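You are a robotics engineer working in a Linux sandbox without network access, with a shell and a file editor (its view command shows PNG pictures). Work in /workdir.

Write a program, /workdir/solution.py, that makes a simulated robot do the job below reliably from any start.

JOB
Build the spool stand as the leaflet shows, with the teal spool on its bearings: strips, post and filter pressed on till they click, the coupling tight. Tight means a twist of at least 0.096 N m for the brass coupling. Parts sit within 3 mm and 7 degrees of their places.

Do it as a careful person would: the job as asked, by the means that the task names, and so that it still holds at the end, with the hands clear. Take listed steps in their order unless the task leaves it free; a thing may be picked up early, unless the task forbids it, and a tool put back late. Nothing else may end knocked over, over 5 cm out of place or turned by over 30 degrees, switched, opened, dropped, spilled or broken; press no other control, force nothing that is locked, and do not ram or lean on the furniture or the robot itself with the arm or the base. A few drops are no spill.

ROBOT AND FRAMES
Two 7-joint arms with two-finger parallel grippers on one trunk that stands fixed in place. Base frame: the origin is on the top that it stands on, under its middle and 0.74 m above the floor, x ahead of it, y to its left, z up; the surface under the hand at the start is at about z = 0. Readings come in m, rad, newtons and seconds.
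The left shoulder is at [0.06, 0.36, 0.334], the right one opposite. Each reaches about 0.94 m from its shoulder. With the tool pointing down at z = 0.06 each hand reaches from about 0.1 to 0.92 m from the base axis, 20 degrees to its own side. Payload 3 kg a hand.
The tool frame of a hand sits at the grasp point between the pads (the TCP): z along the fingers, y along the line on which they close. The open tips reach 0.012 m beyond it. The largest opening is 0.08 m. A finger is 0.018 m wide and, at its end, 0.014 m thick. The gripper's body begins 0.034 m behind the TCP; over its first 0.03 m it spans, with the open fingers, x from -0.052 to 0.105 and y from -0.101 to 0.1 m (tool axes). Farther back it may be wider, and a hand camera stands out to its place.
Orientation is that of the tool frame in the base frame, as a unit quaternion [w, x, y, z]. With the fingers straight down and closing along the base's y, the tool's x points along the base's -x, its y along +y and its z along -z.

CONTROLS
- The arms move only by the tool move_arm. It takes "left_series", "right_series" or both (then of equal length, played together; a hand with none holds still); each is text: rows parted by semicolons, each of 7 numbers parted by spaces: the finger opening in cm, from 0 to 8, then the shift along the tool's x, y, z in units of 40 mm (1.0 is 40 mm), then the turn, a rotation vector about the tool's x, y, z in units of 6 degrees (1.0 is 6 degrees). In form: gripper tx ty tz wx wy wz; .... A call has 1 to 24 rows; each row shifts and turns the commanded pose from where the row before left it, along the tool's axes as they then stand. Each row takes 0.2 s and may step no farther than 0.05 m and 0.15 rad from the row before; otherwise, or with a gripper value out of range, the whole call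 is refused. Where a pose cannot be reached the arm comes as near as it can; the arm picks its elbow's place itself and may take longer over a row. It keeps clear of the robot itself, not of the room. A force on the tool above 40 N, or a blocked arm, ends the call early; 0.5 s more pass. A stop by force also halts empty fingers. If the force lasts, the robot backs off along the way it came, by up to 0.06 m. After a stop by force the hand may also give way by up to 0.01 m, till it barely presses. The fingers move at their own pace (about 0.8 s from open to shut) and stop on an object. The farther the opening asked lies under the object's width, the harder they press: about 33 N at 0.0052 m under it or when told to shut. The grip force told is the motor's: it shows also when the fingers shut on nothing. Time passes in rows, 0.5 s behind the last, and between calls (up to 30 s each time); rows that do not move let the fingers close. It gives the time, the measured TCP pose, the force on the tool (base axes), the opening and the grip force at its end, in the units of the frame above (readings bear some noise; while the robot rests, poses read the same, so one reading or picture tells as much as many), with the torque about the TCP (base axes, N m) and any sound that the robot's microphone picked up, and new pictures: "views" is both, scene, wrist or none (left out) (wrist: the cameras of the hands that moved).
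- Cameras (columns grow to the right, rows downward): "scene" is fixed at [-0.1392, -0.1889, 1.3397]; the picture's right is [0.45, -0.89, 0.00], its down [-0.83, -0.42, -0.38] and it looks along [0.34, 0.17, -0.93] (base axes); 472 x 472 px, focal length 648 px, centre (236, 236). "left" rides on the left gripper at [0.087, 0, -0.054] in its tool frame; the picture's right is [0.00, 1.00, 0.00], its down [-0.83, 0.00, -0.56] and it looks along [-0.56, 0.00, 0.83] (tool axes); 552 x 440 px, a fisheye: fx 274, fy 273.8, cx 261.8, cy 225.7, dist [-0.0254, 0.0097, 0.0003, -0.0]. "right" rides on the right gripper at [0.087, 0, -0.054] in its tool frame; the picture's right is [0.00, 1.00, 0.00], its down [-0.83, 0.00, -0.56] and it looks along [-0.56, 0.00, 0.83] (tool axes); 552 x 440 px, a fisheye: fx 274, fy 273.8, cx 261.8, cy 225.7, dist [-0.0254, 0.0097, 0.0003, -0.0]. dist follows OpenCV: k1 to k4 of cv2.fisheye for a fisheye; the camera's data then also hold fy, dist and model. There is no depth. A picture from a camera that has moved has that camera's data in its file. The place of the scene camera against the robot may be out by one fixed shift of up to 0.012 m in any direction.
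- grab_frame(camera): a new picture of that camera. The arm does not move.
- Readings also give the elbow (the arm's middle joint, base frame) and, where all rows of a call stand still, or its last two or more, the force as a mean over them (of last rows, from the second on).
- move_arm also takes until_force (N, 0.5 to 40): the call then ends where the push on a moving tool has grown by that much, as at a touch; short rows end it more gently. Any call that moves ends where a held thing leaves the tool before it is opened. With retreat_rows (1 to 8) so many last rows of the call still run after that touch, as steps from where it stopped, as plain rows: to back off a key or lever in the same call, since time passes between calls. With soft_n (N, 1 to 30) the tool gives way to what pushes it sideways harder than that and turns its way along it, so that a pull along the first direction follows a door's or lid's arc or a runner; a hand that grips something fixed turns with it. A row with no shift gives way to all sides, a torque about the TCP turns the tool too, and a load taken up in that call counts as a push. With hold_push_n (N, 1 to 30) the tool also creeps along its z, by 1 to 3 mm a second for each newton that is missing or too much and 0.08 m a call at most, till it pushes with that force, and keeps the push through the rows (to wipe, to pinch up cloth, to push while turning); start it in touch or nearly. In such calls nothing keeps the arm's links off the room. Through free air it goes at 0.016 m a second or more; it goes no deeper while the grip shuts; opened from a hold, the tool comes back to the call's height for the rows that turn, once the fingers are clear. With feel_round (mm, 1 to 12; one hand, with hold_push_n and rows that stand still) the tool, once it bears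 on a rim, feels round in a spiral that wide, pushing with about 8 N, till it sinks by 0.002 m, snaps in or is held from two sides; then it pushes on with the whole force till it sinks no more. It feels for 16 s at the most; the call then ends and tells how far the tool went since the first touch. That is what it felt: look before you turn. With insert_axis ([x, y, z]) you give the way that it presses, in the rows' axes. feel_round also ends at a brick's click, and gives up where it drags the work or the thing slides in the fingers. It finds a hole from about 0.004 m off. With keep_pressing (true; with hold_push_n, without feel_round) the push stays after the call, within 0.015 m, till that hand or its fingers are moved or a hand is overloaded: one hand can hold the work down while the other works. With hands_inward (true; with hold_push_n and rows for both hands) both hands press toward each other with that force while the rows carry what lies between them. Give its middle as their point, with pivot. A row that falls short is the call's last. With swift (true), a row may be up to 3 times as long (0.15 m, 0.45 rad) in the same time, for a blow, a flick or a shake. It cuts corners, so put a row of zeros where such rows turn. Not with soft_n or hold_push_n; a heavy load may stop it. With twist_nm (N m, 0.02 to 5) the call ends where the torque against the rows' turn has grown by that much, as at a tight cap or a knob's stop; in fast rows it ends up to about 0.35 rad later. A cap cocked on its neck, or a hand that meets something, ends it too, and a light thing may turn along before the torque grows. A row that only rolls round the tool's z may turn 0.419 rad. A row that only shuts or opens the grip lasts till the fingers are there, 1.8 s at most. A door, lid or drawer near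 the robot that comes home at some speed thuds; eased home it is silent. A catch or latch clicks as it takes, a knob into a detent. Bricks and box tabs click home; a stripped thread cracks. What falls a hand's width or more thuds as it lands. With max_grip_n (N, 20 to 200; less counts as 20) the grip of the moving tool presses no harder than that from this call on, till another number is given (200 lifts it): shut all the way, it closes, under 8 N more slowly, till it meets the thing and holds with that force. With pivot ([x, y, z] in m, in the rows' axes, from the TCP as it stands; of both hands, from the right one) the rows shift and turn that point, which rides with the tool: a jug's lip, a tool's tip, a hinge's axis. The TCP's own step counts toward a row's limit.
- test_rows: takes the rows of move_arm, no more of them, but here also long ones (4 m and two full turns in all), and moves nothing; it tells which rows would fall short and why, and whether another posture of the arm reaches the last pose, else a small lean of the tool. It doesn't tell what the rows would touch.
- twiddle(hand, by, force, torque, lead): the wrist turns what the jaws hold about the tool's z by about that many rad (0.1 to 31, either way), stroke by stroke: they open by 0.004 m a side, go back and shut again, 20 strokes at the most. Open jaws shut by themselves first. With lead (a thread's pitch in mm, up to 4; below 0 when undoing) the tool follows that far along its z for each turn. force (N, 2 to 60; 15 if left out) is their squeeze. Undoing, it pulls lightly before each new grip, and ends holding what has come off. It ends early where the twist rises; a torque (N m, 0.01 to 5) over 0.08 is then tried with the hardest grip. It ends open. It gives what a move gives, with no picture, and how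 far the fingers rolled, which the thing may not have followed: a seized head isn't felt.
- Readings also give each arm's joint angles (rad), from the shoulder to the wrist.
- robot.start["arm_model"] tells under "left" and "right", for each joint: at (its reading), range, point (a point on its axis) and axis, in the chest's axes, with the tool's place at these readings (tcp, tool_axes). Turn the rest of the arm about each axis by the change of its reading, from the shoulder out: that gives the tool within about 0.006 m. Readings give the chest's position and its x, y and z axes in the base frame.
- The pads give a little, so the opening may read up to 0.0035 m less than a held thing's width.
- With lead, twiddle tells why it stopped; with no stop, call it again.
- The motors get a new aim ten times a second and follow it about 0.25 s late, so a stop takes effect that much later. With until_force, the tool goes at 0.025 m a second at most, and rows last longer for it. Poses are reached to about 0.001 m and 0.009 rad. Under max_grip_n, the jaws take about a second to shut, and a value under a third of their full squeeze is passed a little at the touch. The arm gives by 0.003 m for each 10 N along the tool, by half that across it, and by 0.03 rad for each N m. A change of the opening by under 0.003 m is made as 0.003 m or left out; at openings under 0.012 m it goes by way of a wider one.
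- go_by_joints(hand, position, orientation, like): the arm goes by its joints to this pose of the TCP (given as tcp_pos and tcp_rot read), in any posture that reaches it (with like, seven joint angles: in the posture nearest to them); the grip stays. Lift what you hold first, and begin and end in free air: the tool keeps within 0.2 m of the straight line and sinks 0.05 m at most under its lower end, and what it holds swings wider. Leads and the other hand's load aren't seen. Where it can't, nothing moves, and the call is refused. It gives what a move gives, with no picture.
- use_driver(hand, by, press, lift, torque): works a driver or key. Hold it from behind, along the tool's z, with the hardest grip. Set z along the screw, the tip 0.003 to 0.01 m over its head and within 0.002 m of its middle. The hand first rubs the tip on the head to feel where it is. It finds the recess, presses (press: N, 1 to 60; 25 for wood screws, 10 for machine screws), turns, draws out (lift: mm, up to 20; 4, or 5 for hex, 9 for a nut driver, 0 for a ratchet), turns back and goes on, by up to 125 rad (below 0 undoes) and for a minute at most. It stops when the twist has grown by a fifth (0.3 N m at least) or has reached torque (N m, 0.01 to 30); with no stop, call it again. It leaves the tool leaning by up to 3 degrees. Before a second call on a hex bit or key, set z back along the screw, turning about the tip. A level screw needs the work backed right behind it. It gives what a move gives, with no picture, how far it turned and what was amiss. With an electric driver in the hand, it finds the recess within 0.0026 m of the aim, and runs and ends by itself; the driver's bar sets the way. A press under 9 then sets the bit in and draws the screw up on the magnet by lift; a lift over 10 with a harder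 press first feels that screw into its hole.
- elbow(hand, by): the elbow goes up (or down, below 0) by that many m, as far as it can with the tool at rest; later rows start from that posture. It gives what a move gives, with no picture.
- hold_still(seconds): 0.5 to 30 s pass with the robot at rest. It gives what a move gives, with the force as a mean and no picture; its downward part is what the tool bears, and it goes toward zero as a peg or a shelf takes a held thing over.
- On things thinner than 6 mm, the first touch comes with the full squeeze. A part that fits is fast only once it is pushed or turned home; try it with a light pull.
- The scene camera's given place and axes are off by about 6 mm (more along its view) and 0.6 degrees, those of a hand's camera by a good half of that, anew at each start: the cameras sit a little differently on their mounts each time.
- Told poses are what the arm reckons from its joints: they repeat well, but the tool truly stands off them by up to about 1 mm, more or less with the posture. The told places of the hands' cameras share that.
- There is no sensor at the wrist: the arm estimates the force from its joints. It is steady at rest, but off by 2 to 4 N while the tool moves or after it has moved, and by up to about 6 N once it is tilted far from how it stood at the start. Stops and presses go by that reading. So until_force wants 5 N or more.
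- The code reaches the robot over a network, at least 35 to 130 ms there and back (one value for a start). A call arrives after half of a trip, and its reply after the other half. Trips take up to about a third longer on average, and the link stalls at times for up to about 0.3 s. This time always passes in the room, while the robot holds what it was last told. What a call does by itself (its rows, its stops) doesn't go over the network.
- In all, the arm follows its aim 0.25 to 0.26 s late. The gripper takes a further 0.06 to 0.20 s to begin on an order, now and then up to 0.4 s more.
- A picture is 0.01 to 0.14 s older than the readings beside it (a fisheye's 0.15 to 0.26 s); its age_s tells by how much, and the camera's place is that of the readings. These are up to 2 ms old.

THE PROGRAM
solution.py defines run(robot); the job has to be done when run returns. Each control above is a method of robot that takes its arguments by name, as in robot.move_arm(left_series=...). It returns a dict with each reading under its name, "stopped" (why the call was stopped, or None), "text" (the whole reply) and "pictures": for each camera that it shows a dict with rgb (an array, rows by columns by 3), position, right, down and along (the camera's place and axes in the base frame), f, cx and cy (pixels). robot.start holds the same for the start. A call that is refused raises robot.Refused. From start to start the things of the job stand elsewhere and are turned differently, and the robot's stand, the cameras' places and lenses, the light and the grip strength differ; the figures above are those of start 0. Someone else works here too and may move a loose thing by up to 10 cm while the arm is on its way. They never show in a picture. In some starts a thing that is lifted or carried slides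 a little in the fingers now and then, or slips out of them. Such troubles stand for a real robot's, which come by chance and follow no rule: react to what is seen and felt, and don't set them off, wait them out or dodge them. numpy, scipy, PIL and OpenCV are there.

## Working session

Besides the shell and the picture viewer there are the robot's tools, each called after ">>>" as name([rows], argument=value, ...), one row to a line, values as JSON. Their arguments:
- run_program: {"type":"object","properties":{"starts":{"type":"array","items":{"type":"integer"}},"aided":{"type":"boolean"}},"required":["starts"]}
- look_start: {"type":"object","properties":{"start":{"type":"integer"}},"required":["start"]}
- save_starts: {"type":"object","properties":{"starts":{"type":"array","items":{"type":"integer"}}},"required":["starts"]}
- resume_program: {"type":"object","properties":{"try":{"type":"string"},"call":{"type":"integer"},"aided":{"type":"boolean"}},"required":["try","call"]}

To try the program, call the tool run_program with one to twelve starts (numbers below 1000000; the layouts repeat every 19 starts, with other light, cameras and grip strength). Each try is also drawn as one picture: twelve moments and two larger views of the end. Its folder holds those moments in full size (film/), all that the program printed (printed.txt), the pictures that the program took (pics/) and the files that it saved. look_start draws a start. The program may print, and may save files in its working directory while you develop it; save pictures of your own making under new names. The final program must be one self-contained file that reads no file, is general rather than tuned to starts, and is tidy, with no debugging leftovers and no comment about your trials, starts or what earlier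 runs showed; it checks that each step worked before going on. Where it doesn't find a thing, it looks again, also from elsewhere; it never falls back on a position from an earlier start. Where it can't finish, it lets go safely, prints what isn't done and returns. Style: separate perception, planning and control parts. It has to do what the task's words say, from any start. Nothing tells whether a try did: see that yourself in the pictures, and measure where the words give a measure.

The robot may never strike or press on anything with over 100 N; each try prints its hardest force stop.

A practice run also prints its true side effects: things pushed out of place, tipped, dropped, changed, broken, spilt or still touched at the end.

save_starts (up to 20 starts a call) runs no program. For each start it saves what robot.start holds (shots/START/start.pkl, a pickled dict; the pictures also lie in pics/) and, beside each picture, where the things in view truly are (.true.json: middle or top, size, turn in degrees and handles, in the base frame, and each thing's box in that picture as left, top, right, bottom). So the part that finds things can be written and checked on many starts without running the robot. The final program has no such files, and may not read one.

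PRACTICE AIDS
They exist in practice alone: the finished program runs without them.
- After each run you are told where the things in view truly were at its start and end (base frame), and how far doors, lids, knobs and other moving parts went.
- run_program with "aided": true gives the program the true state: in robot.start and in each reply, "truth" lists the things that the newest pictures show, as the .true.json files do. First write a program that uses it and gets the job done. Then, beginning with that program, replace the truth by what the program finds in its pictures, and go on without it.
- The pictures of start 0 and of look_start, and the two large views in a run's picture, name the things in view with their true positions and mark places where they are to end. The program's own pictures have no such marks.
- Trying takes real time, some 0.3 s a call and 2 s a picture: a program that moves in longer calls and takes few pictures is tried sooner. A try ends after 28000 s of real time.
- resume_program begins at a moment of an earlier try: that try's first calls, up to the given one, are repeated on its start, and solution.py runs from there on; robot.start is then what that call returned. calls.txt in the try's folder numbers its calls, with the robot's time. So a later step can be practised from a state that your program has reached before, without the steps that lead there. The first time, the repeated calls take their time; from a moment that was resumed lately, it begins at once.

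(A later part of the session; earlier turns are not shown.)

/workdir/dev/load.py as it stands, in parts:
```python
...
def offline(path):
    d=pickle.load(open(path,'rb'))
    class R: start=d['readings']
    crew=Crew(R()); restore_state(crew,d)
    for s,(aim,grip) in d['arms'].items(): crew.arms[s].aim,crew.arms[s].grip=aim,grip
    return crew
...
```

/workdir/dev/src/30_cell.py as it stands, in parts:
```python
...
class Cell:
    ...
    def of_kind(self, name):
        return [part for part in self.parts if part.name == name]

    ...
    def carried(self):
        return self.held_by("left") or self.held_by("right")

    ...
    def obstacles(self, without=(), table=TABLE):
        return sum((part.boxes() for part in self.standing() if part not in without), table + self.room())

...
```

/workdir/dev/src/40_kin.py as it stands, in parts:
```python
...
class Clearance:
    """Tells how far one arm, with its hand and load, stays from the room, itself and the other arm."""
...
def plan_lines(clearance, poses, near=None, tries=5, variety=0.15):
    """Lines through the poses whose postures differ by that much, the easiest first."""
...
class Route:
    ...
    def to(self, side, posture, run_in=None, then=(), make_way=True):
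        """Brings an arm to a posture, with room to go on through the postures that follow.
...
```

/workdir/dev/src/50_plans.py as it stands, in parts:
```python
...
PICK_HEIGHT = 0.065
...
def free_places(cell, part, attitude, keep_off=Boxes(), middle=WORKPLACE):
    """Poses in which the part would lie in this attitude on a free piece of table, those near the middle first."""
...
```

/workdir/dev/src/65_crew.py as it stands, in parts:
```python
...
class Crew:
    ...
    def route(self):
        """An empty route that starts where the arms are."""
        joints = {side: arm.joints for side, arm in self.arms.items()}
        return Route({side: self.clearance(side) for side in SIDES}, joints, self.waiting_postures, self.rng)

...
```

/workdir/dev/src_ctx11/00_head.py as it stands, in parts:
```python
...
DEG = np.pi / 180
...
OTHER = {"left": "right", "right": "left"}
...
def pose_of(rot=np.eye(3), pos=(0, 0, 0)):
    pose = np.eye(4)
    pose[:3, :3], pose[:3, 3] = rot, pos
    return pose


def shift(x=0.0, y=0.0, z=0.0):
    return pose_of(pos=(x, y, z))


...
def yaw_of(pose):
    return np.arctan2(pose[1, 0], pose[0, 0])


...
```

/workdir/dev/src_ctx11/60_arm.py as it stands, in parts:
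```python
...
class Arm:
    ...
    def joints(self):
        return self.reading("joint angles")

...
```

```bash
cd /workdir; sed -n 268,459p dev/src/40_kin.py; sed -n 1,18p dev/src/30_cell.py; sed -n 34,122p dev/src/30_cell.py | grep -n "open_air" -B1 -A3
```

```text
        far = [helping[b].first, helping[b].last]
        if gaps[a, b] > 0 and lines[a].clearance.beside(helping[b].clearance, far).from_other_arm(samples(lines[a])).min() > 0:
            return costs[a, b], lines[a], helping[b]
    return None


def plan_run(clearance, posture, way, wanted=0.01):
    """The postures along the free part of a straight run from this posture; way is a shift in the base frame."""
    kinematics, run = clearance.kinematics, [posture]
    start = kinematics.tool(posture)
    least = np.minimum(clearance.of(posture) - 1 * MM, wanted)
    for tool in between(start, shift(*way) @ start, 0.02, 1):
        onward = kinematics.follow(run[-1], [tool])
        if onward is None or kinematics.slack(onward[0]) < 0.1 or (clearance.of(onward) < least).any():
            break
        run.append(onward[0])
    return run


def plan_escape(clearance, posture, rng, wanted):
    """This posture and, if it is in close quarters, small steps from it each of which gains room."""
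    def room(postures):
        gaps = np.minimum(clearance.of(postures), wanted)
        return gaps.min(1) + 0.05 * gaps.sum(1)

    way, heading = [posture], 0
    while len(way) < 16 and clearance.of(way[-1]).min() < wanted:
        steps = heading + rng.normal(size=(60, 7)) * 0.005 / LEVERS
        steps = way[-1] + steps * (0.03 / (np.abs(steps) @ LEVERS))[:, None]
        rooms = np.where(clearance.kinematics.slack(steps) > 0.05, room(steps), -np.inf)
        if rooms.max() < room(way[-1]) + 0.2 * MM:
            break
        way.append(steps[np.argmax(rooms)])
        heading = (way[-1] - way[-2]) / 2
    return way


def plan_path(clearance, start, goal, rng, attempts=300, wanted=0.025):
    """Postures between which straight joint moves lead from start to goal, without the start; None if none are found.

    Two trees grow from the ends till they meet. Near an end that is in close quarters, less room is asked for.
    """
    def stride(a, b):
        """The farthest posture on the way from a to b up to which that is free."""
        way = np.linspace(a, b, 2 + int(np.abs(b - a) @ LEVERS / 0.025))
        for first in range(1, len(way), 8):
            steps = way[first:first + 8]
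            needed = np.minimum((end_gaps + 0.04 * (np.abs(steps[:, None] - ends) @ LEVERS)[..., None]).min(1), wanted)
            blocked = (clearance.of(steps) < needed).any(1) | ~kinematics.keeps_in(air, steps)
            if blocked.any():
                return way[first + np.argmax(blocked) - 1]
        return b

    def is_handy(posture):
        return kinematics.keeps_in(air, posture)[0] and kinematics.tool(posture)[2, 2] < 0

    def grow(branches, aim):
        nearest = branches[np.argmin(np.abs([branch[-1] - aim for branch in branches]) @ LEVERS)]
        reached = stride(nearest[-1], aim)
        branches += [nearest + [reached]] * bool((reached != nearest[-1]).any())
        return nearest + [reached]

    def shortened(path):
        out = path[:1]
        while len(path) > 1:
            path = path[next(i for i in range(len(path) - 1, 0, -1) if i == 1 or stride(path[0], path[i]) is path[i]):]
            out.append(path[0])
        return out

    kinematics = clearance.kinematics
    trees, paths = [[plan_escape(clearance, end, rng, wanted + 0.01)] for end in (start, goal)], []
    ends = np.array(trees[0][0] + trees[1][0])
    end_gaps, places = np.minimum(clearance.of(ends), wanted) - 2 * MM, kinematics.frames(ends)[:, 7, :3, 3]
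    air = np.minimum(clearance.air[0], places.min(0) - 0.02), np.maximum(clearance.air[1], places.max(0) + 0.02)
    if stride(start, goal) is goal:
        return [goal]
    for attempt in range(attempts):
        tree, other = trees[attempt % 2], trees[1 - attempt % 2]
        branch = tree[rng.integers(len(tree)) if rng.random() < 0.6 else 0]
        if attempt % 4 < 2:
            heading = unit(rng.normal(size=3) + (0, np.sign(kinematics.shoulder[1]), 0.7))
            run = plan_run(clearance, branch[-1], heading * rng.uniform(0.1, 0.3), wanted)[1:]
            one = branch + list(itertools.takewhile(is_handy, run))
            tree += [one] * (len(one) > len(branch))
        else:
            aim = branch[-1] + rng.random() * (other[0][-1] - branch[-1]) + rng.normal(size=7) * rng.uniform(0.1, 0.6)
            aim = np.clip(aim, kinematics.low + 0.12, kinematics.high - 0.12)
            one = grow(tree, aim) if is_handy(aim) else branch
        two = one[-1] is not branch[-1] and grow(other, one[-1])
        if two and two[-1] is one[-1]:
            paths.append(shortened((one + two[-2::-1])[::-1 if attempt % 2 else 1]))
        if len(paths) == 4 or paths and attempt > 60:
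            break
    lengths = [np.linalg.norm(np.diff(path, axis=0) * LEVERS, axis=1).sum() + 0.1 * len(path) for path in paths]
    return paths[np.argmin(lengths)][1:] if paths else None


def along(path, spacing=0.12):
    """Postures all along a path."""
    return [q for a, b in zip(path, path[1:]) for q in np.linspace(a, b, 2 + int(np.abs(b - a) @ LEVERS / spacing))[1:]]


CRUISING = 0.19         # the height at which the hands cross the table


class Route:
    """Moves of the two arms, one after the other. Its methods give a route that goes on from this one, or None."""

    def __init__(self, clearances, joints, waiting_postures, rng):
        """clearances: of each arm as if the other were not there; joints: the postures in which they stand."""
        self.clearances, self.joints, self.waiting_postures, self.rng = clearances, joints, waiting_postures, rng
        self.moves = []         # (side, postures, whether the tool goes straight to the last of them)

    def tool(self, side):
        return self.clearances[side].kinematics.tool(self.joints[side])

    def clearance(self, side, postures=None):
        """The clearance of an arm with the other where the route leaves it, or else in these postures."""
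        other = OTHER[side]
        return self.clearances[side].beside(self.clearances[other], self.joints[other] if postures is None else postures)

    def through(self, side, postures, straight=False):
        longer = copy.copy(self)
        longer.joints, longer.moves = {**self.joints, side: postures[-1]}, [*self.moves, (side, postures, straight)]
        return longer

    def risen(self, side):
        """Lifts a hand that is low straight up, as far as that is free."""
        height = self.tool(side)[2, 3]
        run = plan_run(self.clearance(side), self.joints[side], (0, 0, CRUISING - height))[1:] if height < CRUISING - 0.03 else []
        return self.through(side, run, True) if run else self

    def retired(self, side, suits):
        """Takes an arm to an easy waiting posture that suits."""
        route = self.risen(side)
        clearance, joints, options = route.clearance(side), route.joints[side], self.waiting_postures[side]
        options = options[clearance.kinematics.keeps_in(clearance.air, options)]
        options = options[np.argsort(clearance.kinematics.strain(options) + np.linalg.norm(options - joints, axis=1))]
        for posture in itertools.islice((option for option in options if suits(option) and clearance.of(option).min() > 0.03), 5):
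            path = plan_path(clearance, joints, posture, self.rng, 120)
            if path:
                return route.through(side, path)
        return None

    def out_of_the_way(self, side, postures, wanted):
        """Takes this arm away from where the other one is going to be in these postures."""
        later, other = self.clearance(side, postures), self.clearances[OTHER[side]].kinematics
        crossed = (other.frames(postures)[:, 7, 1, 3] - self.tool(side)[1, 3]) * other.shoulder[1] < 0
        if later.from_other_arm(self.joints[side])[0] > wanted and not crossed.any():
            return self
        return self.retired(side, lambda posture: later.from_other_arm(posture)[0] > wanted)

    def cleared_for(self, side, goal, then):
        """Has the other arm make way for this one to go to the goal and on; if they hem each other in, this one gives way first."""
        route, other = self, OTHER[side]
        for wanted in (0.05, 0.03, 0.012):
            path = plan_path(self.clearances[side], route.joints[side], goal, self.rng)
            cleared = path and route.out_of_the_way(other, [*along([route.joints[side], *path]), *then], wanted)
            if cleared or not path:
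                return cleared
            route = route.out_of_the_way(side, [route.joints[other]], 0.065) or route
        return None

    def to(self, side, posture, run_in=None, then=(), make_way=True):
        """Brings an arm to a posture, with room to go on through the postures that follow.

        The last stretch is straight: it comes from that shift away, or else from above.
        """
        goal = self.clearances[side].kinematics.tool(posture)
        run_in = (0, 0, max(CRUISING - goal[2, 3], 0)) if run_in is None else run_in
        route = self.risen(side) if np.linalg.norm((goal - self.tool(side))[:2, 3]) > 0.13 else self
        if make_way:
            route = route.cleared_for(side, plan_run(self.clearances[side], posture, run_in)[-1], [posture, *then[::-2]])
        clearance = route and route.clearance(side)
        if not route or clearance.from_other_arm(posture)[0] < -8 * MM:
            return None
        *run, before = plan_run(clearance, posture, run_in)
        for wanted in (0.025, 0.012):
            path = plan_path(clearance, route.joints[side], before, self.rng, wanted=wanted)
            if path:
                return route.through(side, path).through(side, run[::-1], True) if run else route.through(side, path)
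        return None

    def gathered(self, *goals):
        """Brings both arms to postures near each other, if it can be done in the order given; a goal is (side, posture, run_in)."""
        for first, second in itertools.permutations(goals):
            route = self.to(*first)
            route = route and route.to(*second, make_way=False)
            if route:
                return route
        return None

# ======================================================================================
# What is known of the room and the things in it
# ======================================================================================

TABLE = Boxes.spans((-400, 1200, -1500, 1500, -100, 0))
CAMERA_POLE = Boxes.spans((-60, 48, -48, 48, 0, 70), (-150, 55, -45, 45, 70, 130), (-250, 20, -120, 45, 130, 1300))
AIR = np.array([(0.03, -1, 0), (1, 1, 0.58)])           # two corners of the space in which the hands move

# What stays behind when a part is taken, in the part's axes: the spool's chock, and a piece of the bearings' holder.
STANDS = {"spool": Boxes.spans((-54, 54, -84, -61, -38, 38)),
          "bearing": Boxes.spans((-22, 22, -22, 22, -14.5, -10.5), (-6.5, 6.5, -6.5, 6.5, -14.5, 2))}

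# How far seated parts may be off their places, and the point about which a frame leans in its slot.
PLAY = {"frame": (0.2, 0.25, 0.2, 0.25, 1.5, 0.3), "bearing": (0.1, 0.1, 1.5, 1, 1, 0), "post": (0.2, 0.3),
        "coupling": (0.2, 0.2, 0.6, 0.3, 0.3, 8)}
FRAME_FOOT = np.array([0, -30, PLATE / 2]) * MM


9-        self.stands = {}        # the chock and the holder, by the parts that were found on them
10:        self.open_air = AIR     # the space low over the open table, in which parts are carried
11-        self.parts = []
12-        self.fitted = {}        # the part of each step that is on its seat
13-        self.done = set()       # the steps whose part is also fast, as far as it has to be
```

```bash
cd /workdir; grep ">>\|TROUBLE\|LOSE" runs/080_start55/log.txt | grep -v "look_at\|back_off\|review" | cut -c1-150 | grep -B3 -A1 TROUBLE | head -70; grep -n "open_air" dev/src/*
```

```text
[0] >> take_stock
[46] >> place_base
[46] >> slide base left tilt-20 c0.0 
[47] TROUBLE the arms find no free way @ go:2280<travel:2289<come_down:2414<slide:2460
[67] >> place_base
[67] >> slide base left tilt-20 c0.1 
[83] >> nudge coupling
[93] TROUBLE the right arm ended 8 mm short: None @ reach:2170<nudge:2483
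[111] LOSE coupling [0.175 0.301 0.009]
--
[195] >> do_step ('frame', -1)
[195] >> pick_up frame left tilt-28 c1.9
[216] >> lay frame 
[216] TROUBLE the arms find no free way @ go:2280<travel:2289<lay:2447
[262] >> do_step ('frame', -1)
--
[645] >> hand_over bearing tilt-20 [ 0.  4. -9.]
[673] >> bring ('bearing', -1, -1) left tilt-20 c1.8
[718] >> do_step ('strip', 1)
[718] TROUBLE there is no way to the strip's place @ make_room:2590<take:2600<fetch:2624<do_step:2953
[755] >> place_base
[755] >> pick_up strip left tilt20 c0.2
[773] >> lay strip 
[788] >> slide base right tilt0 c2.8 
[811] TROUBLE the base is not where it should be @ sight:2307<slide:2470
[833] >> place_base
--
[897] >> hand_over strip tilt30.5 [48. 21.  4.]
[923] >> bring ('strip', 1) right tilt30.5 c2.2
[971] >> do_step ('strip', -1)
[971] TROUBLE there is no way to the strip's place @ make_room:2590<take:2600<fetch:2624<do_step:2953
[1008] >> place_base
[1008] >> do_step ('strip', -1)
[1008] >> nudge strip
[1017] LOSE strip [0.441 0.568 0.005]
[1044] TROUBLE there is no way to the strip's place @ make_room:2590<take:2600<fetch:2624<do_step:2953
[1057] >> place_base
--
[1215] >> do_step ('post',)
[1215] >> pick_up post left tilt-20 c0.1
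[1235] >> lay post 
[1235] TROUBLE the arms find no free way @ go:2280<travel:2289<lay:2447
[1274] >> do_step ('post',)
--
[1274] >> lay post 
[1287] >> pick_up post left tilt0 c0.2
[1302] >> lay post 
[1302] TROUBLE the arms find no free way @ go:2280<travel:2289<lay:2447
[1335] >> do_step ('post',)
--
[1335] >> lay post 
[1345] >> pick_up post left tilt20 c0.2
[1361] >> lay post 
[1361] TROUBLE the arms find no free way @ go:2280<travel:2289<lay:2447
[1368] LOSE post [0.529 0.702 0.139]
dev/src/30_cell.py:43:        self.open_air = AIR     # the space low over the open table, in which parts are carried
dev/src/30_cell.py:160:    cell.open_air = np.array([(0.16, spool.middle()[1] + 0.06, 0), (leaflet.pose()[0, 3] - 0.02, left_edge - 0.08, 0.3)])
dev/src/65_crew.py:52:        air = cell.open_air + np.array([[-0.02], [0.02]]) * self.troubles
dev/src/68_survey.py:78:    rows = np.arange(cell.left_edge - 0.14, cell.open_air[0, 1] - 0.25, -0.22)
```

```bash
cd /workdir; export OMP_NUM_THREADS=1 OPENBLAS_NUM_THREADS=1; cat > /tmp/tl.py <<'E'
exec(open('dev/load.py').read())
for ck in sys.argv[1:]:
    crew=offline(f'runs/{ck}.pkl'); cell=crew.cell; crew.troubles=0
    spool=cell.of_kind('spool')[0]
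    part=cell.carried(); arm=crew.arms[part.carrier]
    print(ck,part.name,arm.side,arm.pose[:3,3],arm.joints.round(2),'air',cell.open_air.round(2).tolist(), 'other', crew.arms[OTHER[arm.side]].pose[:3,3])
    n=0
    for pose in itertools.islice(free_places(cell,part,pose_of(part.origin[1][:3,:3])),0,60,3):
        tool=pose@part.grasp.pose
        c=Clearance(crew.kinematics[arm.side],part.grasp.opening,cell.obstacles([part]))
        for near in (None,arm.joints):
          for line in itertools.islice(plan_lines(c,[shift(z=PICK_HEIGHT)@tool,tool],near,5,0.6),2):
            t=time.time(); r=crew.route().to(arm.side,line.first,then=line.postures)
            print('  ',pose[:2,3],round(yaw_of(tool)/DEG),near is not None,round(line.cost,1),line.first.round(1),bool(r),f'{time.time()-t:.1f}s',flush=True); n+=1
        if n>14: break
E
grep -n "open_air" dev/dbg.py; (timeout 280 python3 /tmp/tl.py 080_start55/ck_1235 080_start55/ck_1302 > /tmp/o1 2>&1 &  timeout 280 python3 /tmp/tl.py 080_start55/ck_0216 080_start74/ck_0480 > /tmp/o2 2>&1; wait); cat /tmp/o1 /tmp/o2
```

```text
31:    if sp: c.open_air=np.array([(0.16,sp[0][1,3]+0.06,0),(apply(c.fixtures.poses[0],c.fixtures.halves[0]*(0,-1,1))[0]-0.02,c.left_edge-0.08,0.3)])
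080_start55/ck_1235 post left [0.532 0.672 0.082] [-0.64  0.52 -0.02  2.03  0.47  0.8  -2.33] air [[0.16, 0.17, 0.0], [0.51, 0.84, 0.3]] other [ 0.464 -0.089  0.24 ]
   [0.18  0.059] 59 False 1.0 [ 1.1 -0.   0.1  2.9  1.5  0.3 -2.4] False 1.2s
   [0.18  0.059] 59 True 1.7 [ 1.1 -0.   0.1  2.9  1.5  0.3 -2.4] False 1.2s
080_start55/ck_1302 post left [0.526 0.694 0.08 ] [-0.42  0.49 -0.2   2.13  0.18  0.54 -2.08] air [[0.16, 0.17, 0.0], [0.51, 0.84, 0.3]] other [ 0.6   -0.185  0.537]
   [0.25  0.121] -122 False 2.1 [ 0.5  0.4  0.6  2.4  2.6 -0.5 -0.5] False 1.2s
   [0.25  0.121] -122 False 2.0 [-0.8  1.4  1.4  2.8 -1.6  1.3 -3.3] False 1.7s
   [0.25  0.121] -122 True 2.9 [ 0.5  0.4  0.6  2.4  2.6 -0.5 -0.5] False 1.2s
   [0.25  0.121] -122 True 2.8 [-0.8  1.4  1.4  2.8 -1.6  1.3 -3.3] False 1.6s
   [0.21  0.059] 58 False 3.9 [ 0.3  0.4  0.9  2.5  2.4 -0.5 -3.5] False 1.2s
   [0.192 0.096] -77 False 1.9 [ 1.1  0.   0.1  2.9 -0.   0.2 -3.3] True 0.9s
   [0.192 0.096] -77 False 2.8 [-0.5  0.7  1.4  2.8 -1.3  0.7 -2.4] True 4.1s
   [0.192 0.096] -77 True 2.5 [ 1.1  0.   0.1  2.9 -0.   0.2 -3.3] True 1.3s
   [0.192 0.096] -77 True 3.4 [-0.5  0.7  1.4  2.8 -1.3  0.7 -2.4] False 5.8s
   [0.231 0.1  ] 148 True 3.3 [ 1.5  0.3 -0.6  2.6 -2.7 -0.3 -3.1] False 1.2s
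   [0.192 0.066] -77 False 0.5 [ 0.8  0.1  0.3  2.8 -0.1  0.2 -3.2] False 3.9s
   [0.192 0.066] -77 False 1.8 [-0.5  1.3  1.4  2.7 -1.6  1.3 -2.4] False 1.8s
   [0.192 0.066] -77 True 0.7 [ 0.6  0.1  0.5  2.8 -0.2  0.2 -3.2] True 1.1s
   [0.192 0.066] -77 True 3.0 [ 1.3  0.1 -0.1  2.8  0.   0.2 -3.3] True 0.9s
   [0.448 0.174] 103 False 0.0 [ 0.1  0.2  0.2  2.7 -0.1  0.3 -0.9] True 0.5s
   [0.448 0.174] 103 False 0.3 [-0.5  0.2  0.7  2.7 -0.5  0.3 -0.6] True 1.2s
   [0.448 0.174] 103 True 0.4 [ 0.1  0.2  0.2  2.7 -0.1  0.3 -0.9] True 0.5s
   [0.448 0.174] 103 True 0.9 [-0.5  0.2  0.7  2.7 -0.5  0.3 -0.6] True 1.2s
080_start55/ck_0216 frame left [0.22  0.5   0.081] [-0.58 -0.09 -0.06  2.98 -0.24  0.73 -3.25] air [[0.16, 0.17, 0.0], [0.51, 0.84, 0.3]] other [ 0.6   -0.184  0.537]
   [0.253 0.457] 51 False 0.5 [-0.3 -0.1 -0.2  3.   0.2  0.7 -3. ] True 0.0s
   [0.253 0.457] 51 False 0.8 [-1.1 -0.1  0.6  2.9  0.3  0.7 -3.1] True 0.0s
   [0.253 0.457] 51 True 0.7 [-0.5 -0.1 -0.1  3.   0.3  0.7 -3. ] True 0.0s
   [0.253 0.457] 51 True 1.2 [ 0.2 -0.1 -0.7  3.   0.2  0.7 -2.9] True 0.0s
   [0.223 0.457] 51 False 2.3 [-2.5  0.8  1.5  3.  -0.9  1.  -2.2] True 1.2s
   [0.223 0.457] 51 True 2.9 [-2.5  0.8  1.5  3.  -0.9  1.  -2.2] True 0.8s
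   [0.28  0.479] 96 False 0.4 [-0.5 -0.  -0.1  2.9  0.7  0.6 -2.8] True 0.0s
   [0.28  0.479] 96 False 0.9 [-1.3 -0.1  0.6  2.9  0.8  0.7 -2.8] True 0.0s
   [0.28  0.479] 96 True 0.8 [-0.5 -0.  -0.1  2.9  0.7  0.6 -2.8] True 0.0s
   [0.28  0.479] 96 True 1.2 [-1.3 -0.1  0.6  2.9  0.8  0.7 -2.8] True 0.0s
   [0.253 0.487] 51 False 0.3 [-0.4 -0.  -0.2  2.9  0.2  0.8 -3. ] True 0.0s
   [0.253 0.487] 51 False 0.6 [-1.2 -0.   0.6  2.9  0.2  0.8 -3.1] True 0.0s
   [0.253 0.487] 51 True 0.5 [-0.4 -0.  -0.2  2.9  0.2  0.8 -3. ] True 0.0s
   [0.253 0.487] 51 True 0.8 [-1.2 -0.   0.6  2.9  0.2  0.8 -3.1] True 0.0s
080_start74/ck_0480 frame left [0.22 0.5  0.08] [ 1.42  1.08 -1.44  2.99  1.24  1.15  1.88] air [[0.16, 0.17, 0.0], [0.51, 0.84, 0.3]] other [ 0.6   -0.185  0.537]
   [0.193 0.097] 51 False 1.4 [ 1.  -0.   0.2  2.9  1.3  0.3 -2.4] False 1.2s
   [0.193 0.097] 51 True 2.7 [ 1.  -0.   0.2  2.9  1.3  0.3 -2.4] False 3.4s
   [0.22 0.45] 96 False 3.6 [-0.7  0.3 -0.2  2.7 -2.5 -0.5  0.1] True 1.3s
   [0.22 0.45] 96 False 4.6 [-1.9  0.5  1.2  2.7  2.7 -0.5  1.4] False 0.9s
   [0.22 0.45] 96 True 4.9 [-0.7  0.3 -0.3  2.7 -2.5 -0.5  0.1] True 1.6s
   [0.22 0.45] 96 True 5.7 [-1.9  0.5  1.2  2.7  2.7 -0.5  1.4] False 1.0s
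```

```bash
cd /workdir; grep -E "^\[(5[6-9]|6[0-2])\]" runs/080_start49/log.txt | cut -c1-260; echo; grep -E "^\[(67[2-9])\]" runs/080_start26/log.txt | cut -c1-260; echo; grep -c "passed its limit" runs/07[78]*/log.txt runs/080*/log.txt | grep -v ":0"
```

```text
[56]    fit ba 0.98 n292 [ 0.3  0.  -0.1 -0.1  0.  -0. ]
[56]    err base[-0.2  0.1 -0.7]
[57]   t=112.4 move l [300.3  27.5  50.2] F [-0.2  0.8  1.2] w56.0 g0   
[59]    fit ba 1.00 n241 [ 0.1 -0.2  0.1 -0.1 -0.  -0. ]
[59]    err base[-0.1 -0.2 -0.6]
[60]   t=115.6 move l [300.3  27.9  26.3] F [1.2 0.2 0.4] w56.0 g0 {'until_force': 10}  stopped in row 6 (left hand): the force on the tool passed its limit at 40 N (the readings are from after the stop); the commanded pose is now the measured one stops so far
[60] TROUBLE the left arm ended 1 mm short: stopped in row 6 (left hand): the force on the tool passed its limit at 40 N (the readings are from after the stop); the commanded pose is now the measured one @ reach:2170<come_down:2424<slide:2460
[60] >> back_off
[60] CHECKPOINT 0060
[61]   t=117.0 move l [300.7  28.   42.4] F [-0.1  0.1  1.1] w56.0 g0    stops so far: 1, the hardest at 40 N
[62]   t=117.9 move l [300.5  28.4  90.2] F [-0.1  0.7 -0.5] w56.0 g0    stops so far: 1, the hardest at 40 N
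[62] >> review
[62] >> look_at 

[672]    fit st 0.97 n106 [-0.   1.1  0.  -0.   0.  -0.2]
[672]    err strip[ 0.9  0.5 -0.3]
[672]    fit st 0.97 n106 [-0.  0.  0. -0.  0.  0.]
[672]    fit
[673]   t=859.9 move l [483.8 150.8  45.9] F [-0.7  0.6 -0.2] w50.5 g0   
[675]    fit st 1.00 n106 [-0.2 -0.1 -0.2  0.   0.   0.1]
[675]    err strip[ 0.7  0.4 -0.4]
[676]   t=863.0 move l [483.3 150.4  21.5] F [-0.2  1.7  0.8] w50.5 g0 {'until_force': 10}  
[677]   t=865.7 move l [455.1 151.1  21.4] F [0.1 0.2 0.8] w50.5 g0   stopped in row 11 (left hand): the force on the tool passed its limit at 40 N (the readings are from after the stop); the commanded pose is now the measured one stops so far: 1, the hardest 
[678]   t=866.7 move l [455.1 150.8  21.3] F [-0.4  0.6  0.8] w50.5 g0 {'max_grip_n': 200}   stops so far: 1, the hardest at 40 N
[679]   t=868.1 move l [454.6 150.9  38. ] F [-1.5  1.1 -0.9] w50.5 g0    stops so far: 1, the hardest at 40 N

runs/080_start26/log.txt:1
runs/080_start49/log.txt:2
```

```bash
cd /workdir; cp -r dev/src dev/src_ctx16; cat dev/ed.py; grep -n "\.foot\b\|\.feet\b\|SLANTS\|plan_put_down\|plan_nudge\|shifting\b" dev/src/* dev/harness.py dev/mock.py dev/dbg.py | grep -v "^dev/src/70_skills.py.*shifting" | cut -c1-170; sed -n 60,200p dev/harness.py | grep -n "nudge\|for name in\|wrap" | cut -c1-220
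```

```text
def sub(p, *pairs):
    p='/workdir/dev/src/'+p; s=open(p).read()
    for a,b in zip(pairs[::2],pairs[1::2]):
        assert a in s,(p,a); s=s.replace(a,b)
    open(p,'w').write(s)
def cut(p,a,b,new):
    p='/workdir/dev/src/'+p; s=open(p).read(); i=s.index(a); j=s.index(b,i) if b else len(s)
    open(p,'w').write(s[:i]+new+s[j:])
dev/src/40_kin.py:143:        self.foot, self.air = ARM_FOOT.moved(shift(*kinematics.shoulder[:2])), air
dev/src/40_kin.py:144:        self.feet = (self.foot + self.foot.moved(shift(y=-2 * kinematics.shoulder[1]))).grown(ARM_MARGIN)
dev/src/40_kin.py:175:        return self.hand_to_boxes(tools, self.things + self.feet, 0.04)
dev/src/40_kin.py:183:                       (self.foot.distances(balls[:, 12:]).min(-1) - radii[12:]).min(-1),
dev/src/50_plans.py:206:SLANTS = ((0, 2), (-20, 2), (-26, 2), (25, 2), (40, 2), (50, 2), (55, 6), (60, 10.5))     # tilt in degrees, height of the tips in mm
dev/src/50_plans.py:221:def plan_put_down(cell, kinematics, side, part, grasp, pose):
dev/src/50_plans.py:246:def plan_shifting(cell, kinematics, part, cost_at, keep_off=Boxes(), wanted=5):
dev/src/50_plans.py:254:            line = plan_put_down(cell, kinematics, pick.side, part, pick.grasp.settled, pose @ pick.symmetry)
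dev/src/50_plans.py:300:    for spin, (tilt, height), depth in itertools.product(spins(24), SLANTS, (5, 0)):
dev/src/50_plans.py:323:def plan_nudge(cell, kinematics, part):
dev/src/50_plans.py:333:    ways = ways_out(part, things + options[0][3].feet.grown(0.03)) if options else []
dev/src/50_plans.py:353:            yield part, plan_shifting(cell, kinematics, part, cost_at)
dev/src/70_skills.py:45:        line = plan_put_down(crew.cell, crew.kinematics, arm.side, part, part.grasp, pose)
dev/src/70_skills.py:79:    plan, start = plan_nudge(crew.cell, crew.kinematics, part), part.middle()
dev/mock.py:51:    t=time.time(); plan=plan_nudge(crew.cell,crew.kinematics,part)
50:for _n in 'do_step place_base back_off review nudge pick_up lay slide hand_over put_back take_stock look_at'.split(): traced(_n)
```

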